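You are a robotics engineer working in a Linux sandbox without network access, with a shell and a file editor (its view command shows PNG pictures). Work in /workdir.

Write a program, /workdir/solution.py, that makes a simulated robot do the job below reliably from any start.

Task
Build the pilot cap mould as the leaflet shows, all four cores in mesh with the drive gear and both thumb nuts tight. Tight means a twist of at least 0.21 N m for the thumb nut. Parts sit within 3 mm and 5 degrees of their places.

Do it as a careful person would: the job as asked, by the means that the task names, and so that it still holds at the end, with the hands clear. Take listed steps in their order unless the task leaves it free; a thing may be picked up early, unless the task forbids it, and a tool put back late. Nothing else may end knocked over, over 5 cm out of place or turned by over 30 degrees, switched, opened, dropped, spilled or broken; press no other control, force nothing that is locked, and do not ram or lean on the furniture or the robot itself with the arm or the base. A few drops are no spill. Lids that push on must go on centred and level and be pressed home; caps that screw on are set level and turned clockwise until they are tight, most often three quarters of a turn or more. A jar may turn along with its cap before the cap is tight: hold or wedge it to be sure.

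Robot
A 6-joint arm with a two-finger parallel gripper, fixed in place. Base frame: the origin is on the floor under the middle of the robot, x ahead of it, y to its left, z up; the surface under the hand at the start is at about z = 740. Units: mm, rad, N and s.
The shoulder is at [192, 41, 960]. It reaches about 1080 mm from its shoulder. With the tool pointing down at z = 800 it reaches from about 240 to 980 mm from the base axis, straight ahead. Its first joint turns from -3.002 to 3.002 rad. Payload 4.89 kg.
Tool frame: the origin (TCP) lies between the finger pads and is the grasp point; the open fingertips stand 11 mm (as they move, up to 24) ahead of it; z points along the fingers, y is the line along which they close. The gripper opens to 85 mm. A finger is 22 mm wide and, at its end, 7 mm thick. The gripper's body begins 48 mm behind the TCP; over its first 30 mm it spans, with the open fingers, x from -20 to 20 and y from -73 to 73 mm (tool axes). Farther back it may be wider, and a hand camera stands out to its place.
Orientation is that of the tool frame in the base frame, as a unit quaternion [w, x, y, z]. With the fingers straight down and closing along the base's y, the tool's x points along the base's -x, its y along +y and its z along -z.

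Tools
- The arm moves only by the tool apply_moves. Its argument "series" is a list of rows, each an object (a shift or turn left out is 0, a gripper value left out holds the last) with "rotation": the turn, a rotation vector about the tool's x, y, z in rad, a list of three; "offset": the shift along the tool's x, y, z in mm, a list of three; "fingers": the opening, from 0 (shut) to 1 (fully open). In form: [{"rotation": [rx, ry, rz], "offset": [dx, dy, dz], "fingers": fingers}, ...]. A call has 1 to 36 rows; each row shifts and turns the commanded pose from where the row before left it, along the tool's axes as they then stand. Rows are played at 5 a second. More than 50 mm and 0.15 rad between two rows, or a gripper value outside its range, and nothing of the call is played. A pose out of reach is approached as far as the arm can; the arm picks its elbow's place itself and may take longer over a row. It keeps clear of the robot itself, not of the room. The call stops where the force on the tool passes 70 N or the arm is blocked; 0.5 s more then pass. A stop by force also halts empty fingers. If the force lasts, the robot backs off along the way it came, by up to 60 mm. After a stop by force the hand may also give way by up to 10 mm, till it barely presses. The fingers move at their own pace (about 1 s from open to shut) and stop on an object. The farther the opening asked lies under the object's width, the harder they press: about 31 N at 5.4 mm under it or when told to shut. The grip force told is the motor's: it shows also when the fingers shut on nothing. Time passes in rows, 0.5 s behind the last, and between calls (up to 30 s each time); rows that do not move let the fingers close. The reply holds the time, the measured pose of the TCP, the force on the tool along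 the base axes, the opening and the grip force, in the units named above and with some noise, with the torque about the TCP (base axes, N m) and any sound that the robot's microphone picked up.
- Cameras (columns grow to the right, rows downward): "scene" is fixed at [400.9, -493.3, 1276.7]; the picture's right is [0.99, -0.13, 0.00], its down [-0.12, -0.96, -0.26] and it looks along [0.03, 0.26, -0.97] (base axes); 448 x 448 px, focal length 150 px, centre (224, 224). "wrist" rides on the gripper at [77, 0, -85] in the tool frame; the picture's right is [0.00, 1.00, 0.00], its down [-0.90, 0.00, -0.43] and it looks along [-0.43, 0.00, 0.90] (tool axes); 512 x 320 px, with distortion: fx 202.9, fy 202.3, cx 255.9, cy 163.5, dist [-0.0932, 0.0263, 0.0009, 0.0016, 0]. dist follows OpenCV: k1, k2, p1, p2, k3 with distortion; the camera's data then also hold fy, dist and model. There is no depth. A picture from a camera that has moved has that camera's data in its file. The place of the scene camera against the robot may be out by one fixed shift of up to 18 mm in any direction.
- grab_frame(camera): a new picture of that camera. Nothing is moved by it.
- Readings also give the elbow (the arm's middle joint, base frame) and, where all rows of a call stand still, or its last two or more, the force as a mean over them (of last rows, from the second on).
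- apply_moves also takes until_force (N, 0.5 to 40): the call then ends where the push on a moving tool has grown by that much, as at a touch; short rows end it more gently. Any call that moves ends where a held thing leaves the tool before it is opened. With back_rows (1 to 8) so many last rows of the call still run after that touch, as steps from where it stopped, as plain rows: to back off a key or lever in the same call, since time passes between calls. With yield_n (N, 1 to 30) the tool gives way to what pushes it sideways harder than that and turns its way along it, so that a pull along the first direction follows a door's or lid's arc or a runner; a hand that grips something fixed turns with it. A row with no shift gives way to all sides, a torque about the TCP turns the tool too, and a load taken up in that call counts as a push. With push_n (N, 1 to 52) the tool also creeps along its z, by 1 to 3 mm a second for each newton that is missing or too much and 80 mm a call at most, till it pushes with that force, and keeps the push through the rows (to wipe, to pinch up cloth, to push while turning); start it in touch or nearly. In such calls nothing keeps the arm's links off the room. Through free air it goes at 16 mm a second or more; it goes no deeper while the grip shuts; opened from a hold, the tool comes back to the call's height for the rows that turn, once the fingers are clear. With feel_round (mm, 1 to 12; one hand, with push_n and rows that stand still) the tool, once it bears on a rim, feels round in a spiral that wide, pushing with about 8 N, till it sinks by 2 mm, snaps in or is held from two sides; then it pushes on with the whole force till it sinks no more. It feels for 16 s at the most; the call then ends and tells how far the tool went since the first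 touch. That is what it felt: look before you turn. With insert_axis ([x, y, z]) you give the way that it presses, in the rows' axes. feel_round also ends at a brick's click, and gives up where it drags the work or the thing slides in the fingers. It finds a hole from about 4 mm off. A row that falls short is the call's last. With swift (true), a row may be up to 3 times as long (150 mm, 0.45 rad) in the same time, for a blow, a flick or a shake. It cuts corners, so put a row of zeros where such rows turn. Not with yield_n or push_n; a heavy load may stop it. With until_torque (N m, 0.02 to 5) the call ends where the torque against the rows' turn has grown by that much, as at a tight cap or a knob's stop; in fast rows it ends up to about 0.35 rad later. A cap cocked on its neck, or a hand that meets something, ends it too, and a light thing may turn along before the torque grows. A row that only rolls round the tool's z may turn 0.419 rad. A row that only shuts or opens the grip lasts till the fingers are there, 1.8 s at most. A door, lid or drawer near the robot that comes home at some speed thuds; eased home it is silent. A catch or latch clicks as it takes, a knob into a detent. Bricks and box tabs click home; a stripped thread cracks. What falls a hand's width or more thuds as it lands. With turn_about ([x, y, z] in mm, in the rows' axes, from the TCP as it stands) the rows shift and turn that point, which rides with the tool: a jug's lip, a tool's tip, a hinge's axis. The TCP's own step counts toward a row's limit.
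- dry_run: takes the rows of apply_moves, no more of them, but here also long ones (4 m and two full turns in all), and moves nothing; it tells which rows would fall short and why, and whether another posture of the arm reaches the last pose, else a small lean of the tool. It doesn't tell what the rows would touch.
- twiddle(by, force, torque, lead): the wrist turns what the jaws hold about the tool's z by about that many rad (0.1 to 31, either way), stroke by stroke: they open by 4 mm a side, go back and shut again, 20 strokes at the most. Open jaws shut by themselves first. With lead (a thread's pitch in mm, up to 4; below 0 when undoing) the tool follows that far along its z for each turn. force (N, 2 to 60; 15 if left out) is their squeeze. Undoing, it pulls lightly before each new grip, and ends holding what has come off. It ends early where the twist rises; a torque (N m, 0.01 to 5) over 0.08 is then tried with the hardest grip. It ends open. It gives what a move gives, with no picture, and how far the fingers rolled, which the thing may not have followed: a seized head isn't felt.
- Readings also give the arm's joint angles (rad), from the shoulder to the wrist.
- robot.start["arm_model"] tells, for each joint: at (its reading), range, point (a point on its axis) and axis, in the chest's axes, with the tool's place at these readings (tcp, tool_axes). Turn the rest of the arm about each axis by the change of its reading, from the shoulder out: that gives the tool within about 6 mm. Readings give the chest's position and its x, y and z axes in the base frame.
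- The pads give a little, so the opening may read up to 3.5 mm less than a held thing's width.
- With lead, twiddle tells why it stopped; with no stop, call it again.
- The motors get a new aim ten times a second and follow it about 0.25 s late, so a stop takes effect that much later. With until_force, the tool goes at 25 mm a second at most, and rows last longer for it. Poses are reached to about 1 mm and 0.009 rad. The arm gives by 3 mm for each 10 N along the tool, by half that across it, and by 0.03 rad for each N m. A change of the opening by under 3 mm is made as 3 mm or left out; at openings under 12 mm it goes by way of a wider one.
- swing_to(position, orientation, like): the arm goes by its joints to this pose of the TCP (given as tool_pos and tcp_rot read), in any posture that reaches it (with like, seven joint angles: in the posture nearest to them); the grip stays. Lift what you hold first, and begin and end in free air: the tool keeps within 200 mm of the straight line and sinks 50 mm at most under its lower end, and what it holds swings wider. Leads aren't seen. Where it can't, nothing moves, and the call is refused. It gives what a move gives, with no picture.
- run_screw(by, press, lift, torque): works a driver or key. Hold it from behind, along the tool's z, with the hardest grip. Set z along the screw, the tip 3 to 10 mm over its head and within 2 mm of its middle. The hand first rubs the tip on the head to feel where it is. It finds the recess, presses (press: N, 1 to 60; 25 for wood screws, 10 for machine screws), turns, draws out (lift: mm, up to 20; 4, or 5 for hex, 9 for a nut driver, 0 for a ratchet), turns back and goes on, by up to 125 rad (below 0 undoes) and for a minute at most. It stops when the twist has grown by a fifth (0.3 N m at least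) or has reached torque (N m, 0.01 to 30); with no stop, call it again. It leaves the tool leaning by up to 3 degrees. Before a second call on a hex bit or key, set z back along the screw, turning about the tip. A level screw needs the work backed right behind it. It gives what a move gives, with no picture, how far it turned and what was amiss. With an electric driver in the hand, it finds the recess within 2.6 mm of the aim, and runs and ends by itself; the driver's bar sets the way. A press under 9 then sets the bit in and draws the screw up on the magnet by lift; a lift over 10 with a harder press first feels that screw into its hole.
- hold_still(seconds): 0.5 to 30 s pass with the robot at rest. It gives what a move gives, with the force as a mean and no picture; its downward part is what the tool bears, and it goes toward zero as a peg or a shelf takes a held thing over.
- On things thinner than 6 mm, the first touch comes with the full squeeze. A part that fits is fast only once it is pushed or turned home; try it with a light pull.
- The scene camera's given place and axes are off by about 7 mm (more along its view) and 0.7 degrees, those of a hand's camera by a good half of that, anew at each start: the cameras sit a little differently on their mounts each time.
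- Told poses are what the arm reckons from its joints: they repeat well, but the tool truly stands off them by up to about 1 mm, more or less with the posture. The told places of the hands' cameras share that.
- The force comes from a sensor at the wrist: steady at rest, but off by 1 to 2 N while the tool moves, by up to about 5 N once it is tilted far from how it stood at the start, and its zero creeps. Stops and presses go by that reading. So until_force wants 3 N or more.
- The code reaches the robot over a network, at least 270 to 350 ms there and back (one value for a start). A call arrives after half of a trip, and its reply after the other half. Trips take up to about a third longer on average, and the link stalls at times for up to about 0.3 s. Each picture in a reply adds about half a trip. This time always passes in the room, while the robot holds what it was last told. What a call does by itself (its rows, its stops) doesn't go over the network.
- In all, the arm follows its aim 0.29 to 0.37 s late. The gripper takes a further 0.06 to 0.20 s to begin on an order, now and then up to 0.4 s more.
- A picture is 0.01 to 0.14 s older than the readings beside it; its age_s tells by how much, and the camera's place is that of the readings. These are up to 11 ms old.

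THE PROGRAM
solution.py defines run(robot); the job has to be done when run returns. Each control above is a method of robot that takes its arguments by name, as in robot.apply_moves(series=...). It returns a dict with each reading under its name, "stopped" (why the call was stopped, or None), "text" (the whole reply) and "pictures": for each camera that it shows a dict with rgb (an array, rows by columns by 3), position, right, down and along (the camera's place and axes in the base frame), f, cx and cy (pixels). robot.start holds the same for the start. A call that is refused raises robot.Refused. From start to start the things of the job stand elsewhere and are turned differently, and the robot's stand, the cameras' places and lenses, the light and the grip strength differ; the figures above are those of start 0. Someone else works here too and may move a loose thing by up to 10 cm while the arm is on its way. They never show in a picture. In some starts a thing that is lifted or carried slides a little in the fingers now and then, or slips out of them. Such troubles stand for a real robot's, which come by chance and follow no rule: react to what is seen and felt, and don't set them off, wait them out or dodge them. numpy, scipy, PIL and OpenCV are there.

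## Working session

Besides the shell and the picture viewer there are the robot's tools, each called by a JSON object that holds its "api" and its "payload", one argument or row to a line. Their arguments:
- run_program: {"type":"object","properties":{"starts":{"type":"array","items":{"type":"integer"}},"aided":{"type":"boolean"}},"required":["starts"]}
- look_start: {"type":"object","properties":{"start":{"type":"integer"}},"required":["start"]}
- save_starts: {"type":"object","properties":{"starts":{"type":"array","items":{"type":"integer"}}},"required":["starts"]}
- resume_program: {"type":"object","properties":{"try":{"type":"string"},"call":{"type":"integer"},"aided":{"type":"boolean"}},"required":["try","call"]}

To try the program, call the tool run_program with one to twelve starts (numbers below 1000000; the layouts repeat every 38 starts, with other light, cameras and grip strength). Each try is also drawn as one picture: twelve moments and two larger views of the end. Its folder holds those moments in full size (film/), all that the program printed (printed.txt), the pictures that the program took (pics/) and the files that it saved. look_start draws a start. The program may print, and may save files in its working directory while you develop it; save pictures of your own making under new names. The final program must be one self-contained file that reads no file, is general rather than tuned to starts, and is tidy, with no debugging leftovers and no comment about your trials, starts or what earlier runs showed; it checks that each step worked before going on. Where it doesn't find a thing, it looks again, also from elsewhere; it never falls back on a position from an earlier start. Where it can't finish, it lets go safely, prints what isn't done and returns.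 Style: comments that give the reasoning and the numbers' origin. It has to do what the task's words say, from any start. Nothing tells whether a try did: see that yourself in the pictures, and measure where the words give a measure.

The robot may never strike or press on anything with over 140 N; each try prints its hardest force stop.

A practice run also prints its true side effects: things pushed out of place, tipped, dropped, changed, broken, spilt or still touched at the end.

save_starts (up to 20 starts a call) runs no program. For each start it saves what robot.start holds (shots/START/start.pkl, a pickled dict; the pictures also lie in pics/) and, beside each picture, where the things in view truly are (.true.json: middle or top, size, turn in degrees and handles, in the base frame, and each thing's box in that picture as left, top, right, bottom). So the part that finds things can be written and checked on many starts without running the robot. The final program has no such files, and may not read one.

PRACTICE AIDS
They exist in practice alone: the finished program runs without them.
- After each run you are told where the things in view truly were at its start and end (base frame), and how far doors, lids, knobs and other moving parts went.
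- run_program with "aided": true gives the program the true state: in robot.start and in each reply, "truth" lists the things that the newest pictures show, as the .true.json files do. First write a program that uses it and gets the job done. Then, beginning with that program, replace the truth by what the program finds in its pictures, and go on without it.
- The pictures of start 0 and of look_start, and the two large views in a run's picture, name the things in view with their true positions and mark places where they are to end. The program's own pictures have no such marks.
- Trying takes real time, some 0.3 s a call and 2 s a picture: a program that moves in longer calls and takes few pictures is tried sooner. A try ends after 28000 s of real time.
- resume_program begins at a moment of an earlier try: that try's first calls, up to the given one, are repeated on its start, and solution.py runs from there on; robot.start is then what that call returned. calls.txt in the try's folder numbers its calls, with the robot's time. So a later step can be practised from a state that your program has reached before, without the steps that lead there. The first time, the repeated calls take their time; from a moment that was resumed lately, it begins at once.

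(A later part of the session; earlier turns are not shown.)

```bash
cd /workdir; cat src/c_sight.py
```

```text
# ---------------------------------------------------------------- pictures

@lru_cache(None)
def pixel_rays(lens):
    """The unit ray of every pixel, in the camera's axes."""
    height, width, fx, fy, cx, cy, *distortion = lens
    pixels = np.dstack(np.meshgrid(np.arange(width), np.arange(height))).astype(float).reshape(-1, 1, 2)
    flat = cv2.undistortPointsIter(pixels, np.array([[fx, 0, cx], [0, fy, cy], [0, 0, 1]]), np.array(distortion),
                                   None, None, (cv2.TERM_CRITERIA_COUNT, 20, 0)).reshape(height, width, 2)
    rays = np.dstack([flat, np.ones((height, width))])
    return (rays / np.linalg.norm(rays, axis=2, keepdims=True)).astype(np.float32)


def greenish(rgb):
    return (rgb[..., 1] > 1.12 * rgb[..., 0]) & (rgb[..., 1] > 1.03 * rgb[..., 2]) & (rgb[..., 1] > 25)


def table_colour(views):
    pixels = np.concatenate([view.rgb[::4, ::4].reshape(-1, 3) for view in views]).astype(float)
    return np.median(pixels[greenish(pixels)], axis=0)


def colour_classes(rgb, table):
    """Shares of green, warm, blue, dark and light in each pixel.

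    The green table serves as a grey card: scaled so that it reads (90, 125, 100), steel is neutral
    whatever the light.  The limits lie midway between the colours that the materials then have.
    """
    image = cv2.GaussianBlur(rgb.astype(np.float32), (0, 0), 0.6) * np.float32((90, 125, 100) / table)
    (r, g, b), level = cv2.split(image), image.mean(2)
    scale = level + 12                                  # damps the hue of nearly black pixels
    blue = ramp((b - g) / scale, 0.08, 0.24)
    warm = ramp((r - b) / scale, 0.16, 0.36) * ramp((r - g) / scale, -0.2, -0.05)
    green = ramp((g - r) / scale, 0.10, 0.20) * (1 - blue)
    # Dark is judged against the table near by, since the arm shades parts of it.
    near_table = cv2.blur(green * level, (61, 61)) + 0.02 * 95
    lit = ramp(level * (cv2.blur(green, (61, 61)) + 0.02) / near_table, 0.38, 0.60)
    light = np.clip(1 - blue - warm - green, 0, 1)
    return np.dstack([green * lit, warm * lit, blue * lit, 1 - lit, light * lit]).astype(np.float16)


class View:
    """One picture of the hand camera, with the place that it was taken from."""

    def __init__(self, picture, tcp, tool_axes, opening):
        self.rgb = np.asarray(picture['rgb'])
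        self.lens = (*self.rgb.shape[:2], picture['f'], picture.get('fy', picture['f']), picture['cx'],
                     picture['cy'], *picture.get('dist', [0.0] * 5))
        u, _, vt = np.linalg.svd(np.array([picture['right'], picture['down'], picture['along']], float))
        self.told_eye, self.told_axes = np.array(picture['position'], float), u @ vt
        self.tcp, self.tool_axes, self.opening = tcp, tool_axes, opening
        self.correct(np.zeros(6))

    def correct(self, error):
        """Takes the camera's error on its mount: a shift, and a turn in mrad, in its own axes."""
        self.eye = self.told_eye + error[:3] @ self.told_axes
        self.axes = rot(error[3:] / 1000) @ self.told_axes

    def develop(self, error, table):
        """Classes the pixels, and finds those that the gripper leaves free."""
        self.correct(error)
        self.classes = colour_classes(self.rgb, table)
        rays = pixel_rays(self.lens)[::2, ::2]
        eye = ((self.eye - self.tcp) @ self.tool_axes).astype(np.float32)[:, None]
        ray = (rays.reshape(-1, 3) @ (self.axes @ self.tool_axes)).T.astype(np.float32)
        hidden = np.zeros(ray.shape[1], np.uint8)
        for block in gripper_blocks(self.opening):
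            inside, depth = block.hit(eye, ray)
            hidden |= (inside > 0) & (depth > 0)
        hidden = cv2.resize(hidden.reshape(rays.shape[:2]), self.rgb.shape[1::-1], interpolation=cv2.INTER_NEAREST)
        self.free = cv2.dilate(hidden, np.ones((7, 7), np.uint8)) == 0
        return self

    def project(self, points):
        """Pixels of points; far outside the picture for points beside or behind the camera."""
        _, _, fx, fy, cx, cy, k1, k2, p1, p2, k3 = self.lens
        q = (points - self.eye) @ self.axes.T
        depth = np.maximum(q[..., 2], 1.0)
        x, y = np.clip(q[..., 0] / depth, -3, 3), np.clip(q[..., 1] / depth, -3, 3)
        x = np.where(q[..., 2] > 1, x, 3)
        r2 = x * x + y * y
        radial = 1 + r2 * (k1 + r2 * (k2 + r2 * k3))
        return np.stack([fx * (x * radial + 2 * p1 * x * y + p2 * (r2 + 2 * x * x)) + cx,
                         fy * (y * radial + p1 * (r2 + 2 * y * y) + 2 * p2 * x * y) + cy], -1)

    def sample(self, image, points, outside=0):
        """The image's values at a 2-D array of points."""
        return cv2.remap(image, self.project(points).astype(np.float32), None, cv2.INTER_LINEAR,
                         borderValue=outside)

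    def shows(self, point):
        return self.sample(self.free.astype(np.float32), np.reshape(point, (1, 1, 3)))[0, 0] > 0.5

    def on_level(self, pixels, z):
        """Where the rays of whole pixels (column, row) meet a level plane."""
        rays = pixel_rays(self.lens)[pixels[:, 1], pixels[:, 0]] @ self.axes
        return self.eye + rays * ((z - self.eye[2]) / rays[:, 2:])


# A map of the table from above, wide enough for all that the arm can reach.
CELL = 3.0
MAP_X, MAP_Y = np.arange(150, 1300, CELL), np.arange(-1100, 600, CELL)


def map_points(z):
    x, y = np.meshgrid(MAP_X, MAP_Y, indexing='ij')
    return np.dstack([x, y, np.full_like(x, z)])


def map_value(chart, x, y):
    rows = np.clip((x - MAP_X[0]) / CELL + 0.5, 0, len(MAP_X) - 1).astype(int)
    return chart[rows, np.clip((y - MAP_Y[0]) / CELL + 0.5, 0, len(MAP_Y) - 1).astype(int)]


def disc(radius):
    size = 2 * int(round(radius / CELL)) + 1
    return cv2.getStructuringElement(cv2.MORPH_ELLIPSE, (size, size))


def from_above(views, images, points):
    """The images' mean at those points; steep and near views count most."""
    total, weights = 0.0, 1e-4
    for view, image in zip(views, images):
        offset = view.eye - points
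        distance = np.linalg.norm(offset, axis=2)
        weight = view.sample(view.free.astype(np.float32), points) * ramp(offset[..., 2] / distance, 0.45, 0.8)
        weight *= 300 / distance
        values = view.sample(np.float32(image), points)
        total, weights = total + weight[..., None] * np.atleast_3d(values), weights + weight
    return np.squeeze(total / (weights[..., None] + 0.05)), weights


class Sight:
    """The pixels of some views round a point, to be compared with models of things.

    A ray is cast for each pixel.  `value` tells how well its colour agrees with the material that
    it meets among the known things; a further thing is judged by how much agreement it adds.
    """

    def __init__(self, views, centre, radius, things, table, budget=9000):
        chosen = []
        for view in views:
            towards = centre - view.eye
            sine = min(radius / norm(towards), 1.0)
            limit = np.sqrt(1 - sine ** 2) if sine < 1 else -1
            chosen.append((pixel_rays(view.lens) @ np.float32(view.axes @ unit(towards)) > limit) & view.free)
        self.stride = max(1, int(np.ceil(np.sqrt(sum(c.sum() for c in chosen) / budget))))
        lattice = (slice(None, None, self.stride),) * 2
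        self.chosen = [c[lattice] for c in chosen]
        eyes, rays, classes = [], [], []
        for view, c in zip(views, self.chosen):
            rays.append(pixel_rays(view.lens)[lattice][c] @ view.axes)
            eyes.append(np.broadcast_to(view.eye, rays[-1].shape))
            classes.append(view.classes[lattice][c])
        self.eye, self.ray = (np.ascontiguousarray(np.concatenate(v).T, np.float32) for v in (eyes, rays))
        self.agreement = AGREEMENT @ np.float32(np.concatenate(classes).T)
        self.blur = max(1.5, self.stride) / views[0].lens[2]       # width of an edge, as an angle
        self.depth = np.float32((TABLE - 1 - self.eye[2]) / np.minimum(self.ray[2], -0.01))
        ground = (self.eye + self.ray * self.depth).T
        material = np.where(map_value(table, ground[:, 0], ground[:, 1]), MATERIAL['table'], MATERIAL['beyond'])
        for thing in things:
            if thing.kind in ('plate', 'mould', 'holder'):
                near = np.flatnonzero(((ground - thing.middle) ** 2).sum(1) < (thing.reach + 30) ** 2)
                shaded = thing.distance(ground[near]) < (30 if thing.kind == 'plate' else 8)
                material[near[shaded]] = MATERIAL['shade']
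        self.value = self.agreement[material, np.arange(len(material))]
        for thing in things:
            self.add(thing)

    def paint(self, thing, some=slice(None), mirror=0.4):
        """Agreement and depth with that thing in place, and how much of its telling faces shows.

        An upright chrome flank agrees with anything, so it gets only a share of the credit.
        """
        into = np.float32(thing.axes.T)
        eye, ray = into @ (self.eye[:, some] - np.float32(thing.foot)[:, None]), into @ self.ray[:, some]
        value, depth, shown = self.value[some], self.depth[some], 0.0
        lying = float(ramp(np.sin(thing.tilt), 0.15, 0.56))
        looks = {}
        for material in {solid.material for solid in SHAPES[thing.kind]}:
            own = self.agreement[MATERIAL[material], some]
            if material == 'chrome':
                own = value + mirror * (own - value)
            if lying:
                own = own + lying * (self.agreement[MATERIAL[SIDEWAYS.get(material, material)], some] - own)
            looks[material] = own, 0.15 + 0.85 * lying if material == 'chrome' else 1.0
        for solid in SHAPES[thing.kind]:
            inside, t = solid.hit(eye, ray)
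            cover = np.clip(0.5 + inside / (np.maximum(t, 30) * self.blur), 0, 1) * ((t < depth + 0.05) & (t > 0))
            own, weight = looks[solid.material]
            value, shown = value + cover * (own - value), shown + cover * (weight - shown)
            depth = np.where(cover > 0.5, t, depth)
        return value, depth, shown

    def add(self, thing):
        offset = np.float32(thing.middle)[:, None] - self.eye
        some = np.flatnonzero((offset ** 2).sum(0) - (offset * self.ray).sum(0) ** 2 < (thing.reach + 3) ** 2)
        if len(some):
            self.value[some], self.depth[some], _ = self.paint(thing, some, 1.0)

    def gain(self, thing):
        """The agreement that a thing adds, in pixels."""
        return float((self.paint(thing)[0] - self.value).sum()) * self.stride ** 2

    def support(self, thing):
        """The gain as a share of the thing's pixels: near 1 if it is there, 0 or less if not."""
        value, _, shown = self.paint(thing, mirror=0.0)
        return float((value - self.value).sum() / (np.sum(shown) + 30 / self.stride ** 2))

    def merit(self, thing):
        """The gain, less what still disagrees on the thing: a big model over two small parts loses."""
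        value, _, shown = self.paint(thing)
        return float((value - self.value - 0.6 * shown * (1 - value)).sum()) * self.stride ** 2

    def area(self, thing):
        return float(np.sum(self.paint(thing)[2])) * self.stride ** 2

    def fit(self, pose, steps, fine):
        """The best of the things pose(numbers), looked for from zeros on in steps of those sizes.

        A slight pull toward the start holds whatever the pictures leave open.
        """
        steps = np.asarray(steps, float)
        best = minimize(lambda u: 1.5 * u @ u - self.gain(pose(u * steps)), np.zeros(len(steps)), method='Nelder-Mead',
                        options=dict(initial_simplex=np.eye(len(steps) + 1, len(steps), -1), xatol=fine,
                                     fatol=np.inf, maxfev=70 * len(steps)))
        return pose(best.x * steps)

    def slide(self, thing, step=3.0, turn=None, fine=0.03):
        """Fits a thing's place on the table, and its heading too if a step is given for that."""
        if turn is None:
            return self.fit(lambda u: thing.moved((*u, 0)), [step] * 2, fine)
        return self.fit(lambda u: thing.moved((*u[:2], 0), u[2] * UP), [step, step, turn], fine)

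    def float(self, thing, step=3.0, turn=0.08, fine=0.03):
        """Fits a thing's place and attitude freely, but over the table; a round thing has no turn about its axis."""
        count = 3 if thing.kind == 'plate' else 2

        def pose(u):
            moved = thing.moved(u[:3], thing.axes[:, :count] @ u[3:])
            return moved.resting(max(moved.span()[0], TABLE))

        return self.fit(pose, [step] * 3 + [turn] * count, fine)


# ---------------------------------------------------------------- the mould and the camera's error

def dark_holes(view):
    """Middles (x + iy) of the dark round spots on grey, taken to lie in the mould's top."""
    image = cv2.GaussianBlur(view.rgb.astype(np.float32), (0, 0), 0.7)
    round_it = cv2.morphologyEx(image, cv2.MORPH_CLOSE, np.ones((35, 35), np.uint8))
    found = []
    for outline in cv2.findContours(np.uint8(image.sum(2) < 0.6 * round_it.sum(2)), cv2.RETR_LIST,
                                    cv2.CHAIN_APPROX_NONE)[0]:
        if len(outline) < 12:
            continue
        points = view.on_level(outline[:, 0], TABLE + 28)[:, :2]
        middle = (points.max(0) + points.min(0)) / 2
        radii = np.linalg.norm(points - middle, axis=1)
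        colour = round_it[outline[0, 0, 1], outline[0, 0, 0]]
        if 5.5 < radii.mean() < 14 and radii.std() < 0.13 * radii.mean() and colour.max() < 1.6 * colour.min():
            found.append(complex(*middle))
    return np.array(found)


def spot_mould(view):
    """The mould, if five of its six holes show in their pattern."""
    holes, pattern = dark_holes(view), np.array([complex(x, y) for x, y, _ in MOULD_HOLES])
    best, mould = 4.5, None
    for a in holes:
        for b in holes:
            turn = (b - a) / (pattern[1] - pattern[0])
            if abs(abs(turn) - 1) > 0.12:               # the camera's error scales it by up to 5 %
                continue
            for quarter in (1, 1j):
                middle = a - turn * pattern[0]
                miss = np.abs((middle + turn * quarter * pattern)[:, None] - holes).min(1)
                score = np.sum(np.where(miss < 9, 1 - miss / 60, 0))
                if score > best:
                    yaw = wrap(2 * np.angle(turn * quarter)) / 2        # it is the same both ways round
                    best, mould = score, Thing('mould', np.array([middle.real, middle.imag, TABLE]), rot(yaw * UP), True)
    return mould


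def hole_rims(view, mould):
    """For each hole that shows well: points of its rim in the model, and the pixels of its edge."""
    level = cv2.GaussianBlur(view.rgb.astype(np.float32).mean(2), (0, 0), 0.6)
    spokes = np.array([heading(a) for a in np.arange(24) * np.pi / 12])
    radii = np.arange(-4.5, 4.6, 0.25)
    for x, y, radius in MOULD_HOLES:
        rim = (x, y, 28) + radius * spokes
        points = mould.point(rim[:, None] + radii[:, None] * spokes[:, None])
        if view.sample(view.free.astype(np.float32), points).min() < 1:
            continue
        profiles = view.sample(level, points)
        half = (np.median(profiles[:, 0]) + np.median(profiles[:, -1])) / 2
        good = (profiles[:, 0] < half) & (profiles[:, -1] > half)
        if good.sum() < 18 or np.median(profiles[:, 0]) > 0.6 * np.median(profiles[:, -1]):
            continue
        edge = np.array([np.interp(half, np.maximum.accumulate(p), radii) for p in profiles[good]])
        yield rim[good], spokes[good], view.project(mould.point(rim[good] + edge[:, None] * spokes[good]))


def calibrate(views, mould):
    """The camera's error on its mount and the mould's place, from the rims of its holes.

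    Seen with the hand turned in several ways, the two can be told apart, so the result holds in
    the arm's own reckoning.  Returns the error, the mould and the number of holes that were used.
    """
    guesses = [spot_mould(view) for view in views]
    pairs = [(v, g) for v, g in zip(views, guesses) if g is not None and apart(g.foot, mould.foot) < 40]
    error, rims = np.zeros(6), []
    for _ in range(2):
        rims = [(view, *rim) for view, guess in pairs
                for rim in hole_rims(view, replace(guess, axes=mould.axes))]
        if len(rims) < 12:
            break

        def misses(u):
            placed, result = mould.moved((u[6], u[7], 0), u[8] / 1000 * UP), [u[:6] / (6, 6, 10, 10, 10, 10)]
            for view, rim, spokes, pixels in rims:
                view.correct(u[:6])
                inner, outer = (view.project(placed.point(rim + k * spokes)) for k in (u[9], u[9] + 1))
                outward = (outer - inner) / np.linalg.norm(outer - inner, axis=1, keepdims=True)
                result.append(((pixels - inner) * outward).sum(1) / 0.5)
            return np.concatenate(result)

        u = least_squares(misses, np.r_[error, np.zeros(4)], loss='soft_l1', diff_step=None, x_scale=1.0).x
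        error, mould = u[:6], mould.moved((u[6], u[7], 0), u[8] / 1000 * UP)
        for view in views:
            view.correct(error)
        pairs = [(view, mould) for view in views]
    return error, mould, len(rims)
```

```bash
cd /workdir; grep -n -B12 -A28 "lowered bush (1.8, 0)" runs/020_start55/log.txt | grep -v "route\|pic " | cut -c1-170 | head -60; grep -h "firm\|twiddle" runs/020_*/log.txt | awk '{printf "%s ", $0} /firm/{print ""}' | sed 's/the twist at the wrist rose to the torque asked for/STOP/g; s/  */ /g'
```

```text
189-   at 221.7 [643.0, -378.7, 816.0] -59.9 F [0.3, -1.2, -1.1] Tz 0.03 w 29.5 45.2 
190-   at 222.9 [643.0, -378.7, 816.1] -59.9 F [0.3, -1.2, -1.3] Tz 0.03 w 29.5 45.2 
191-   at 225.8 [643.0, -378.7, 813.4] -59.9 F [0.0, -0.2, 0.5] Tz 0.02 w 29.5 44.7 stopped in row 10: the force on the tool changed by as much as was asked; the commande
192-   lowered bush (0, 0) 19.3 [-0.2 -0.2]
193-   at 228.9 [644.2, -379.9, 812.6] -59.9 F [0.98, -1.27, 5.37] Tz 0.01 w 29.2 44.8 
194-   pushed 18.5 [-2.1  0.3] [-2.2  0.1 -6.5]
195-   lowered bush (0, 0) 18.5 [-2.1  0.3]
196-   at 232.0 [644.6, -380.0, 812.1] -59.9 F [1.22, -1.72, 6.23] Tz 0.01 w 29.2 45.2 
197-   pushed 18.0 [-2.4  0.6] [-2.1  0.4 -6.8]
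198-   at 233.3 [644.3, -379.6, 812.3] -59.9 F [1.3, -2.4, -0.3] Tz 0.0 w 29.2 44.5 
199-   at 234.6 [641.4, -376.7, 813.2] -59.9 F [1.5, -1.8, 1.4] Tz 0.02 w 29.2 44.3 
200-   at 236.6 [641.3, -376.4, 813.2] -59.9 F [0.6, -1.3, 0.2] Tz 0.02 w 29.2 45.1 stopped in row 6: the force on the tool changed by as much as was asked; the commanded
201:   lowered bush (1.8, 0) 19.1 [ 2.8 -0.5]
202-   at 239.6 [641.3, -376.4, 813.2] -59.9 F [0.67, -0.99, 5.56] Tz 0.03 w 29.2 44.6 
203-   pushed 19.1 [ 2.6 -0.5] [-2.3  0.2 -5.5]
204-   at 240.9 [641.4, -376.5, 813.2] -59.9 F [1.3, -2.1, 1.9] Tz 0.03 w 29.2 44.7 
205-   at 242.2 [643.2, -379.1, 812.6] -59.9 F [-0.9, 1.1, 3.0] Tz 0.0 w 29.2 44.7 
206-   at 244.3 [643.5, -379.6, 812.5] -59.9 F [0.0, -0.2, 0.9] Tz 0.02 w 29.2 45.5 stopped in row 6: the force on the tool changed by as much as was asked; the commanded
207-   lowered bush (-1.8, 0) 18.4 [-0.9 -0.3]
208-   at 247.3 [643.7, -379.9, 812.8] -59.9 F [-0.99, 0.88, 5.59] Tz 0.01 w 29.2 44.9 
209-   pushed 18.7 [-1.3 -0.3] [ 1.4 -0.3 -6.4]
210-   at 248.5 [643.7, -380.0, 812.9] -59.9 F [-0.4, -0.2, 0.3] Tz 0.01 w 29.2 45.5 
211-   at 249.8 [641.0, -379.3, 813.3] -59.8 F [0.8, 0.4, 0.5] Tz 0.01 w 29.2 45.0 
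212-   at 251.6 [640.9, -379.3, 813.3] -59.9 F [0.4, 0.0, 0.2] Tz 0.0 w 29.2 45.4 stopped in row 5: the force on the tool changed by as much as was asked; the commanded p
213-   lowered bush (0, 2) 19.2 [ 0.4 -2. ]
214-   at 254.7 [641.3, -379.7, 813.2] -59.9 F [-0.37, 0.8, 5.79] Tz 0.0 w 29.2 45.1 
215-   pushed 19.1 [ 0.1 -1.9] [ 0.1 -0.2 -6.4]
216-   at 256.1 [641.0, -379.4, 813.2] -59.9 F [0.8, -1.5, 2.1] Tz 0.03 w 29.2 44.9 
217-   at 257.4 [644.1, -377.9, 812.6] -59.9 F [-1.0, -0.8, 1.8] Tz 0.01 w 29.2 44.6 
218-   at 259.5 [644.4, -377.9, 812.6] -59.8 F [0.5, -0.3, -0.1] Tz 0.0 w 29.2 44.7 stopped in row 6: the force on the tool changed by as much as was asked; the commanded
219-   lowered bush (0, -2) 18.5 [0.  1.4]
220-   at 262.6 [644.8, -377.9, 812.6] -59.9 F [-0.11, -1.12, 6.12] Tz 0.0 w 29.2 44.7 
221-   pushed 18.5 [-0.4  1.7] [-0.9 -0.6 -7.9]
222-   at 263.8 [644.5, -377.4, 812.7] -59.9 F [0.8, -1.4, 2.4] Tz -0.01 w 29.2 44.5 
223-   at 265.0 [641.4, -375.2, 813.0] -59.9 F [1.3, -1.3, 2.6] Tz -0.01 w 29.2 44.8 
224-   at 266.9 [641.4, -375.2, 813.0] -59.9 F [0.6, -0.6, 0.4] Tz -0.02 w 29.2 45.0 stopped in row 5: the force on the tool changed by as much as was asked; the commande
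225-   lowered bush (3.5, 0) 18.9 [3.7 0.1]
226-   at 269.9 [641.6, -375.4, 813.0] -59.9 F [-0.62, 0.37, 5.76] Tz 0.0 w 29.2 45.3 
227-   pushed 18.9 [3.4 0.3] [ 0.3 -0.2 -6.2]
228-   at 271.2 [641.1, -374.7, 813.1] -59.9 F [0.5, -1.1, -0.2] Tz 0.01 w 29.2 44.3 
229-   at 272.4 [643.9, -381.1, 812.7] -59.9 F [0.0, -0.1, -1.8] Tz 0.02 w 29.2 45.2 
 twiddle 16.005 None twiddle 16.005 None twiddle 5.637 STOP firm 0.0 STOP 
 twiddle 16.005 None twiddle 16.005 None twiddle 6.091 STOP firm 0.0 STOP 
 twiddle 16.005 None twiddle 16.005 None twiddle 6.021 STOP firm 0.297 None 
 twiddle 16.005 None twiddle 16.005 None twiddle 5.585 STOP firm 0.297 None 
 twiddle 16.005 None twiddle 16.005 None twiddle 6.039 STOP firm 0.0 STOP 
 twiddle 16.005 None twiddle 16.005 None twiddle 5.603 STOP firm 0.0 STOP 
 twiddle 16.005 None twiddle 16.005 None twiddle 5.637 STOP firm 0.0 STOP 
 twiddle 16.005 None twiddle 16.005 None twiddle 5.637 STOP firm 0.0 STOP 
 twiddle 16.005 None twiddle 16.005 None twiddle 5.882 STOP firm 0.0 STOP 
 twiddle 16.005 None twiddle 16.005 None twiddle 5.62 STOP firm 0.0 STOP 
 twiddle 16.005 None twiddle 16.005 None twiddle 6.493 STOP firm 0.297 None 
 twiddle 16.005 None twiddle 16.005 None twiddle 5.585 STOP firm 0.297 None 
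 twiddle 16.005 None twiddle 16.005 None twiddle 6.109 STOP firm 0.0 STOP 
 twiddle 16.005 None twiddle 16.005 None twiddle 5.934 STOP firm 0.017 STOP 
 twiddle 16.005 None twiddle 16.005 None twiddle 7.016 STOP firm 0.017 STOP 
 twiddle 16.005 None twiddle 16.005 None twiddle 5.672 STOP firm 0.017 STOP 
 twiddle 16.005 None twiddle 16.005 None twiddle 6.039 STOP firm 0.0 STOP 
 twiddle 16.005 None twiddle 16.005 None twiddle 5.864 STOP firm 0.0 STOP 
 twiddle 16.005 None twiddle 16.005 None twiddle 6.004 STOP firm 0.0 STOP 
 twiddle 16.005 None twiddle 16.005 None twiddle 5.917 STOP firm 0.0 STOP 
 twiddle 16.005 None twiddle 16.005 None twiddle 6.021 STOP firm 0.0 STOP 
 twiddle 16.005 None twiddle 16.005 None twiddle 5.585 STOP firm 0.0 STOP 
 twiddle 16.005 None twiddle 16.005 None twiddle 6.056 STOP firm 0.297 None 
 twiddle 16.005 None twiddle 16.005 None twiddle 6.056 STOP firm 0.0 STOP 
```

```bash
cd /workdir; cat src/d_scene.py
```

```text
# ---------------------------------------------------------------- what is on the table

PARTS = {'bush': 4, 'gear': 1, 'core': 4, 'pillar': 2, 'spacer': 2, 'plate': 1, 'nut': 2}
# The tilts at which each part can lie on a flat top, from its sizes.  A core rests on its teeth
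# and its top end, a bush on its flange and its foot, the gear on its rim or on teeth and hub.
LYING = {'bush': (1.37, np.pi), 'gear': (np.pi / 2, 2.39, np.pi), 'core': (1.75, np.pi), 'pillar': (np.pi / 2,),
         'spacer': (np.pi / 2,), 'nut': (np.pi / 2, np.pi)}
LEANING = {'core': (0.45, 0.9, 2.3), 'pillar': (0.5, 1.05)}     # long parts may lean on something
SAME_BOTH_WAYS = ('pillar', 'spacer')                           # in outline, when they lie
LOOK_ALIKES = {kind: group for group in (('bush', 'gear', 'nut'), ('core', 'pillar', 'spacer')) for kind in group}
PRESENT = 0.22                  # least support of a thing that is really there


def biggest(mask):
    count, labels, stats, _ = cv2.connectedComponentsWithStats(np.uint8(mask))
    return labels == 1 + np.argmax(stats[1:, cv2.CC_STAT_AREA]) if count > 1 else np.zeros(mask.shape, bool)


def hull(mask):
    corners = cv2.convexHull(cv2.findNonZero(np.uint8(mask))) if mask.any() else None
    return mask if corners is None else cv2.fillConvexPoly(np.zeros(mask.shape, np.uint8), corners, 1) > 0


def footprints(kind, chart, yaws):
    """For each heading, the place where a kind's footprint covers most of a chart; best first."""
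    half = int(extent(kind)[1] / CELL) + 1
    x, y = np.mgrid[-half:half + 1, -half:half + 1] * CELL
    found = []
    for yaw in yaws:
        thing = Thing(kind, np.zeros(3), rot(yaw * UP), kind != 'plate')
        stamp = thing.distance(np.dstack([x, y, np.full_like(x, 3)])) < 0
        score = cv2.filter2D(np.float32(chart), -1, np.float32(stamp), borderType=cv2.BORDER_CONSTANT)
        row, column = np.unravel_index(np.argmax(score), score.shape)
        found.append((score[row, column], replace(thing, foot=np.array([MAP_X[row], MAP_Y[column], TABLE]))))
    return [thing for _, thing in sorted(found, key=lambda f: -f[0])]


def alike(a, b):
    """Whether two parts of a kind have much the same attitude."""
    cosine = a.axis @ b.axis
    return (abs(cosine) if a.kind in SAME_BOTH_WAYS else cosine) > 0.85


def grooves_on_top(views, pillar):
    """Whether a lying pillar is taken the right way round: its grooves show as thin dark lines."""
    along, dips = np.arange(0, 100.1, 0.5), 0
    for view in views:
        side = unit(np.cross(pillar.axis, view.eye - pillar.middle))
        ring = [8 * (np.cos(a) * np.cross(side, pillar.axis) + np.sin(a) * side) for a in np.arange(-0.6, 0.61, 0.2)]
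        points = pillar.foot + along[:, None, None] * pillar.axis + ring
        level = view.sample(np.float32(view.rgb).mean(2), points).mean(1, keepdims=True)
        dip = cv2.morphologyEx(level, cv2.MORPH_BLACKHAT, np.ones((9, 1), np.uint8)) / (level + 20)
        dips = dips + dip[:, 0] * view.sample(np.float32(view.free), points).min(1)
    upper, lower = (sum(d[np.abs(along - z) < 4.5].max() for z in GROOVES) for d in (dips, dips[::-1]))
    log('   grooves', round(upper, 2), round(lower, 2))  #DEV
    return upper >= lower


def collar_shows(views, nut):
    """Whether a flat nut is upside down, which hardly changes its outline.

    The bore then opens 6 mm above the wide golden face, so a slanted view shifts the two apart.
    The collar's own face takes a third off that shift.
    """
    x, y = np.mgrid[-22:22.1:0.5, -22:22.1:0.5]
    points, radius = at_height(nut.middle, nut.span()[1]) + np.dstack([x, y, 0 * x]), np.hypot(x, y)
    shifts, slants = 0.0, 0.0
    for view in views:
        redness = view.sample(np.float32(view.rgb), points) @ (1, 0, -0.5)
        gold = biggest(redness > 0.62 * np.median(redness[(radius > 6) & (radius < 10)]))
        whole = hull(gold)
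        bore = biggest(whole & ~gold & (radius < 8))
        if bore.sum() > 40 and view.sample(np.float32(view.free), points)[radius < 16].min() > 0.5:
            slant = (nut.middle - view.eye)[:2] / (view.eye - nut.middle)[2]
            shifts += slant @ (x[bore].mean() - x[whole].mean(), y[bore].mean() - y[whole].mean())
            slants += slant @ slant
    log('   collar', round(shifts / (slants + 1e-6), 1), round(slants, 2))  #DEV
    return shifts > 1.7 * slants if slants > 0.1 else nut.tilt > 1


class Scene:
    """The things as last seen."""

    def __init__(self, mould):
        self.mould, self.things = mould, [mould]
        self.refuted = []                               # parts that the fingers didn't find as they were seen
        self.table = np.zeros((len(MAP_X), len(MAP_Y)), bool)

    def loose(self, kind=None):
        return [t for t in self.things if not t.fixed and kind in (None, t.kind)]

    def first(self, kind):
        return next((t for t in self.things if t.kind == kind), None)

    def others(self, *left_out):
        return [t for t in self.things if t not in left_out]

    def lacking(self, kind, instead_of=None):
        """How many parts of a kind are unaccounted for; below 0, something is taken for one."""
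        return PARTS[kind] - sum(t.kind == kind for t in self.others(instead_of))

    def sight(self, views, thing, margin, budget=9000):
        """What the views show round a thing, with all the other things in place."""
        return Sight(views, thing.middle, thing.reach + margin, self.others(thing), self.table, budget)

    def outline(self, views):
        """Finds the table and the large things on it anew, from views that cover it."""
        self.things = [t for t in self.things if t.fixed and t.kind not in ('leaflet', 'holder')]
        shares, _ = from_above(views, [view.classes[..., :3] for view in views], map_points(TABLE))
        self.table = hull(biggest(cv2.morphologyEx(np.uint8(shares[..., 0] > 0.6), cv2.MORPH_OPEN, disc(15))))
        self.find_large(views)
        self.find_rest(views)

    def update(self, views, centre, radius):
        """Takes in close views of a spot.  False if a large thing is no longer where it was."""
        if self.first('rest') is None or self.first('rest').distance(centre) < radius + 100:
            self.find_rest(views)
        near = [t for t in self.things if (not t.fixed or t.kind in ('leaflet', 'holder')) and t.distance(centre) < radius]
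        for thing in sorted(near, key=lambda t: -t.reach):
            large = thing.reach > 60
            sight = self.sight(views, thing, 15, 16000 if large else 12000)
            if not large and not self.has_room(thing):
                self.things.remove(thing)
                continue
            if sight.area(thing) < (2500 if large else 100):
                continue                                # too little of it shows to judge
            fitted = self.refit(sight, thing)
            log('   refit', thing.kind, fitted.middle.round(1), 'tilt', np.degrees(fitted.tilt).round(1), 'by', (fitted.middle - thing.middle).round(1), 'sup', round(sight.support(fitted), 2), 'area', round(sight.area(fitted)), off(fitted))  #DEV
            support, slack = sight.support(fitted), self.camouflage(fitted)
            if support + slack > (0.45 if large else PRESENT) and (large or self.has_room(fitted, thing)):
                thing.foot, thing.axes = fitted.foot, fitted.axes
            elif large:
                return False
            elif abs(support) > 0.05 + slack or apart(thing.middle, centre) < 15:   # else the views tell nothing of it
                self.things.remove(thing)
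        known = list(self.things)
        self.find_parts(views, self.table & (np.linalg.norm(map_points(centre[2]) - centre, axis=2) < radius))
        for thing in self.loose():
            if thing.kind != 'plate' and (thing not in known or apart(thing.middle, centre) < 15):
                self.reconsider(views, thing)
        return True

    def refit(self, sight, thing):
        """A known thing's pose from new views.  A plain pose is kept unless a free one is clearly better."""
        if thing.kind == 'plate':
            return sight.float(sight.float(thing, 4, 0.04), 1.5, 0.015)
        if thing.fixed:
            return sight.slide(thing, 4, 0.03)
        tilt = min((0.0, *LYING[thing.kind]), key=lambda t: abs(t - thing.tilt))
        plain = thing.tilted(tilt)
        if thing.tilt > 0.01:
            plain = plain.resting(self.floor_under(thing.middle))
        plain = sight.slide(plain, 3, 0.08 if 0 < tilt < 3 else None)
        if tilt == 0 and any(apart(hole, plain.foot) < 6 for hole in self.holder_holes()):
            return plain
        free = sight.float(thing if abs(tilt - thing.tilt) > 0.05 else plain)
        differs = free.axis @ plain.axis < np.cos(0.08) or abs(free.middle[2] - plain.middle[2]) > 4.5
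        propped = min(other.distance(free.point(part_skin(free.kind))).min() for other in self.others(thing)) < 10
        better = sight.gain(free) > sight.gain(plain) + 0.05 * sight.area(plain) or not self.has_room(plain, thing)
        log('   free', thing.kind, np.degrees(free.tilt).round(1), (free.middle - plain.middle).round(1), round((sight.gain(free) - sight.gain(plain)) / (sight.area(plain) + 1), 3), propped)  #DEV
        return free if differs and propped and better else plain

    def on_mould(self, thing):
        return thing.middle[2] > TABLE + 20 and self.mould.distance(at_height(thing.middle, TABLE + 20)) < 0

    def camouflage(self, thing):
        """The support that a part lacks through no fault of its own.

        A pillar in the holder shows little but its top, and a core by the mould is steel on steel.
        """
        if thing.kind == 'pillar':
            return 0.17 * (thing.tilt < 0.2 and any(apart(hole, thing.foot) < 8 for hole in self.holder_holes()))
        return 0.2 * (thing.kind == 'core' and self.mould.distance(at_height(thing.middle, TABLE + 20)) < 45)

    def holder_holes(self):
        holder = self.first('holder')
        return [] if holder is None else [holder.point((x, y, 6)) for x, y, _ in HOLDER_HOLES]

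    def guesses(self, views, kind, height, things):
        """Places for a large thing, from its colour seen from above; the likeliest first."""
        points = map_points(TABLE + height)
        shares, _ = from_above(views, [view.classes[..., :3] for view in views], points)
        green, warm, blue = np.moveaxis(shares, 2, 0)
        chart = {'leaflet': 0.8 - 3 * green - 2 * np.maximum(warm, blue), 'plate': blue - green,
                 'holder': warm - green, 'rest': warm - 0.3 * green}[kind]
        taken = np.any([t.distance(points) < 3 for t in things], axis=0)
        yaws = np.arange(-0.8, 0.81, 0.1) if kind == 'leaflet' else np.arange(0, np.pi, 0.1)    # it faces the robot
        return footprints(kind, np.where(self.table & ~taken, chart, 0), yaws)

    def find_large(self, views):
        """The leaflet, the holder and the plate, which lies low down or may have fallen on the mould."""
        for kind, height in (('leaflet', 3), ('holder', 25), ('plate', 22), ('plate', 95)):
            if self.first(kind) is not None:
                continue
            thing = self.guesses(views, kind, height, self.things)[0]
            if kind == 'plate':
                thing = thing.resting(TABLE + height - 9)
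            for step, margin in ((12, 60), (3, 15)):
                sight = self.sight(views, thing, margin, 16000)
                thing = (sight.float(thing, step, step / 120, 0.1) if kind == 'plate'
                         else sight.slide(thing, step, step / 120, 0.1))
            log('large', kind, thing.foot.round(), round(sight.support(thing), 2))  #DEV
            if sight.support(thing) > (0.45 if kind == 'plate' else PRESENT):
                self.things.append(thing)

    def find_rest(self, views):
        """The plate's rest.  It may be nearly hidden, so many guesses compete with its last place.

        Small parts are left out, since its bars may have been taken for some.
        """
        last = self.first('rest')
        others = [t for t in self.others(last) if t.fixed or t.kind == 'plate']
        guesses = self.guesses(views, 'rest', 16, others)
        guesses += [Thing('rest', at_height(t.foot, TABLE), turn_onto(t.axis, UP) @ t.axes, True) for t in self.loose('plate')]
        whole = Sight(views, self.mould.foot, np.inf, others, self.table, 60000)
        fits = []
        for guess in sorted(guesses, key=whole.gain)[-4:] + [last] * (last is not None):
            sight = Sight(views, guess.middle, guess.reach + 50, others, self.table, 16000)
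            fits.append(sight.slide(guess, 8, 0.08, 0.05) if sight.area(guess) > 2000 else guess)
        best = max(fits, key=lambda t: whole.gain(t) + (0.1 * whole.area(t) + 800) * (last is not None and t is fits[-1]))
        log('large rest', best.foot.round(), round(whole.support(best), 2), round(whole.area(best)), off(best))  #DEV
        self.things = self.others(last) + [best] * (whole.support(best) > 0.1 or last is not None)

    def floor_under(self, point):
        """Height of the table, or of the flat thing on it, under a point."""
        heights = np.arange(TABLE + 90, TABLE, -1.0)
        column = np.c_[np.tile(point[:2], (len(heights), 1)), heights]
        inside = np.any([t.distance(column) <= 0.01 for t in self.things if t.fixed or t.kind == 'plate'], axis=0)
        return heights[np.argmax(inside)] if inside.any() else TABLE

    def surprises(self, views, region):
        """Points where the views agree that there is something that no known thing accounts for."""
        if not region.any():
            return []
        rows, columns = np.nonzero(region)
        window = np.s_[rows.min():rows.max() + 1, columns.min():columns.max() + 1]
        images = []                                     # per pixel: its oddness, and the height of what is known there
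        for view in views:
            sight = Sight([view], view.eye + view.axes[2], 2, self.things, self.table, 42000)
            images.append(np.zeros(sight.chosen[0].shape + (2,), np.float32))
            images[-1][sight.chosen[0]] = np.c_[ramp(sight.value, 0.75, 0.35), sight.eye[2] + sight.ray[2] * sight.depth]
        found = []
        for z in TABLE + np.array([12, 30, 48, 80, 106]):      # flanges, teeth, and the tops of cores and pillars
            layers = (cv2.resize(np.dstack([image[..., 0], np.ones_like(image[..., 0])]) * (image[..., 1:] < z),
                                 views[0].rgb.shape[1::-1], interpolation=cv2.INTER_NEAREST) for image in images)
            points = map_points(z)[window]
            shares, _ = from_above(views, layers, points)
            shares = cv2.filter2D(np.float32(shares), -1, np.float32(disc(9) / disc(9).sum()))
            chart = shares[..., 0] / (shares[..., 1] + 0.1) * region[window]
            peaks = (chart > 0.3) & (chart == cv2.dilate(chart, disc(15)))
            found += zip(chart[peaks], points[peaks])
        return [point for _, point in sorted(found, key=lambda f: -f[0])]

    def poses(self, sight, point, kinds, lying):
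        """Parts of those kinds fitted to what shows at a point: upright, and in each way they can lie."""
        floor = self.floor_under(point)
        upright = [Thing(kind, at_height(point, floor)) for kind in kinds if kind != 'pillar' or lying]
        upright += [Thing(kind, hole) for hole in self.holder_holes() if apart(hole, point) < 25
                    for kind in kinds if kind in ('pillar', 'core')]
        fits = [sight.slide(thing, 6, fine=0.1) for thing in upright]
        for kind in kinds if lying else ():
            for tilt in LYING[kind] + LEANING.get(kind, ()):
                guesses = [Thing(kind, np.zeros(3), rot(yaw * UP) @ rot((0, tilt, 0)))
                           for yaw in (np.arange(12) * np.pi / 6 if tilt < 3 else [0])]
                guesses = [t.moved(at_height(point - t.middle + shift * t.axis, 0)).resting(floor)
                           for t in guesses for shift in ((-25, 0, 25) if t.reach > 35 and tilt < 3 else (0,))]
                for guess in sorted(guesses, key=sight.merit)[-2 if guesses[0].reach > 35 else -1:]:
                    fits.append(sight.slide(guess, 6, 0.2 if tilt < 3 else None, 0.1))
                if tilt in LYING[kind] and tilt < 3 and kind not in SAME_BOTH_WAYS:
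                    fits.append(sight.slide(fits[-1].moved(turn=np.pi * UP), 4, 0.2, 0.1))
            if kind in LEANING:
                fits.append(sight.float(max((t for t in fits if t.kind == kind and t.tilt > 0.01), key=sight.merit), 4, 0.15, 0.1))
        return fits

    def credit(self, sight, thing, instead_of=None, upright=0.08):
        """A part's merit in the views, less what speaks against it beforehand.

        The doubts are shares of its pixels.  Close up, the true pose leads the next by 0.1 to 0.4.
        """
        if not self.has_room(thing, instead_of):
            return -np.inf
        refuted = sum(t.kind == thing.kind and alike(t, thing) and norm(t.middle - thing.middle) < 12 for t in self.refuted)
        doubt = upright * (thing.tilt > 0.01) + 0.08 * (self.lacking(thing.kind, instead_of) <= 0) + 0.1 * refuted
        return sight.merit(thing) - doubt * sight.area(thing)

    def explain(self, views, point, plain_only):
        """The part that best accounts for what the views show at a point, if any does."""
        near = sorted((v for v in views if v.shows(point)), key=lambda v: norm(v.eye - point))[:5]
        if not near or min(t.distance(point) for t in self.things) < 2:
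            return None
        if np.mean(Sight(near, point, 7, self.things, self.table).value < 0.55) < 0.25:
            return None                                 # a part found meanwhile accounts for it
        middle = at_height(point, (self.floor_under(point) + point[2]) / 2 + 15)
        sight = Sight(near, middle, 85, self.things, self.table, 7000)
        best = max(self.poses(sight, point, LYING, not plain_only), key=lambda t: self.credit(sight, t))
        if best.tilt > 0.01:
            best = self.refit(sight, best)
        surplus = self.lacking(best.kind) <= 0
        log('plain' if plain_only else 'explain', point.round(), best.kind, best.foot.round(), round(best.tilt, 2), 'sup', round(sight.support(best), 2), round(sight.merit(best) / (sight.gain(best) + 1e-6), 2), round(sight.area(best)), round(self.leftover(sight, best), 2), 'surplus' * surplus)  #DEV
        needed = 0.45 if surplus else (0.3 if plain_only else PRESENT) - self.camouflage(best)
        if not self.has_room(best) or sight.support(best) < needed:
            return None
        crowded = best.kind in ('core', 'spacer') and self.leftover(sight, best) > 0.3
        return None if plain_only and (surplus or crowded or sight.merit(best) < 0.6 * sight.gain(best)) else best

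    def reconsider(self, views, thing):
        """Lets a part's look-alikes, in all their poses, compete with it."""
        sight = self.sight(views, thing, 35)
        rivals = [t for t in self.poses(sight, thing.middle, LOOK_ALIKES[thing.kind], True)
                  if t.kind != thing.kind or not alike(t, thing)]
        best = max([thing] + rivals, key=lambda t: self.credit(sight, t, thing, 0.02))
        log('   reconsider', thing.kind, round(thing.tilt, 2), thing.middle.round(), [(t.kind, round(t.tilt, 2), round(self.credit(sight, t, thing, 0.02) / (sight.area(thing) + 1), 2)) for t in sorted([thing] + rivals, key=lambda t: -self.credit(sight, t, thing, 0.02))[:2]], 'CHANGED' * (best is not thing))  #DEV
        if best is not thing and sight.support(best) + self.camouflage(best) > PRESENT:
            thing.kind, thing.foot, thing.axes = best.kind, best.foot, best.axes
            fitted = self.refit(self.sight(views, thing, 15, 12000), thing)
            thing.foot, thing.axes = fitted.foot, fitted.axes
        if (thing.kind == 'pillar' and thing.tilt > 0.3 and not grooves_on_top(views, thing)
                or thing.kind == 'nut' and np.sin(thing.tilt) < 0.2 and collar_shows(views, thing) != (thing.tilt > 1)):
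            flipped = thing.moved(turn=np.pi * thing.axes[:, 0])
            thing.foot, thing.axes = flipped.foot, flipped.axes

    def has_room(self, thing, instead_of=None):
        """Whether a part could be there at all.  Its foot may stand in a hole."""
        spine = thing.spine()[2 if thing.tilt < 0.2 else 0:]
        return all(other.distance(spine).min() > (1 if other.fixed else 4) for other in self.others(thing, instead_of))

    @staticmethod
    def leftover(sight, thing):
        """How much stays unaccounted for close round a thing, as a share of its own pixels."""
        value, _, shown = sight.paint(thing, mirror=1.0)
        offset = np.float32(thing.middle)[:, None] - sight.eye
        close = (offset ** 2).sum(0) - (offset * sight.ray).sum(0) ** 2 < (thing.reach + 12) ** 2
        return float(np.sum(close & (value < 0.4)) / (np.sum(shown) + 1))

    def find_parts(self, views, region):
        """Adds the parts that the views show in a region: the plain ones first, then the puzzles."""
        points = self.surprises(views, region)
        for plain_only in (True, False):
            for point in points:
                thing = self.explain(views, point, plain_only)
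                if thing is not None:
                    self.things.append(thing)

    def free_spots(self, reach, near):
        """Places on the table that may have room for a part and the hand; roomy and handy ones first."""
        inner = cv2.erode(np.uint8(self.table), disc(max(reach, 90))) > 0
        points = map_points(TABLE + 10)[::8, ::8][inner[::8, ::8]]
        radius = np.hypot(points[:, 0] - SHOULDER[0], points[:, 1])
        room = np.min([t.distance(points) for t in self.things], axis=0)
        cost = (np.linalg.norm(points - near, axis=1) + 12 * np.maximum(reach + 90 - room, 0)
                + 5 * np.maximum(np.abs(radius - 560) - 110, 0))
        return [at_height(points[i], TABLE) for i in np.argsort(cost)
                if room[i] > min(reach + 25, 70) and 330 < radius[i] < 880]
```

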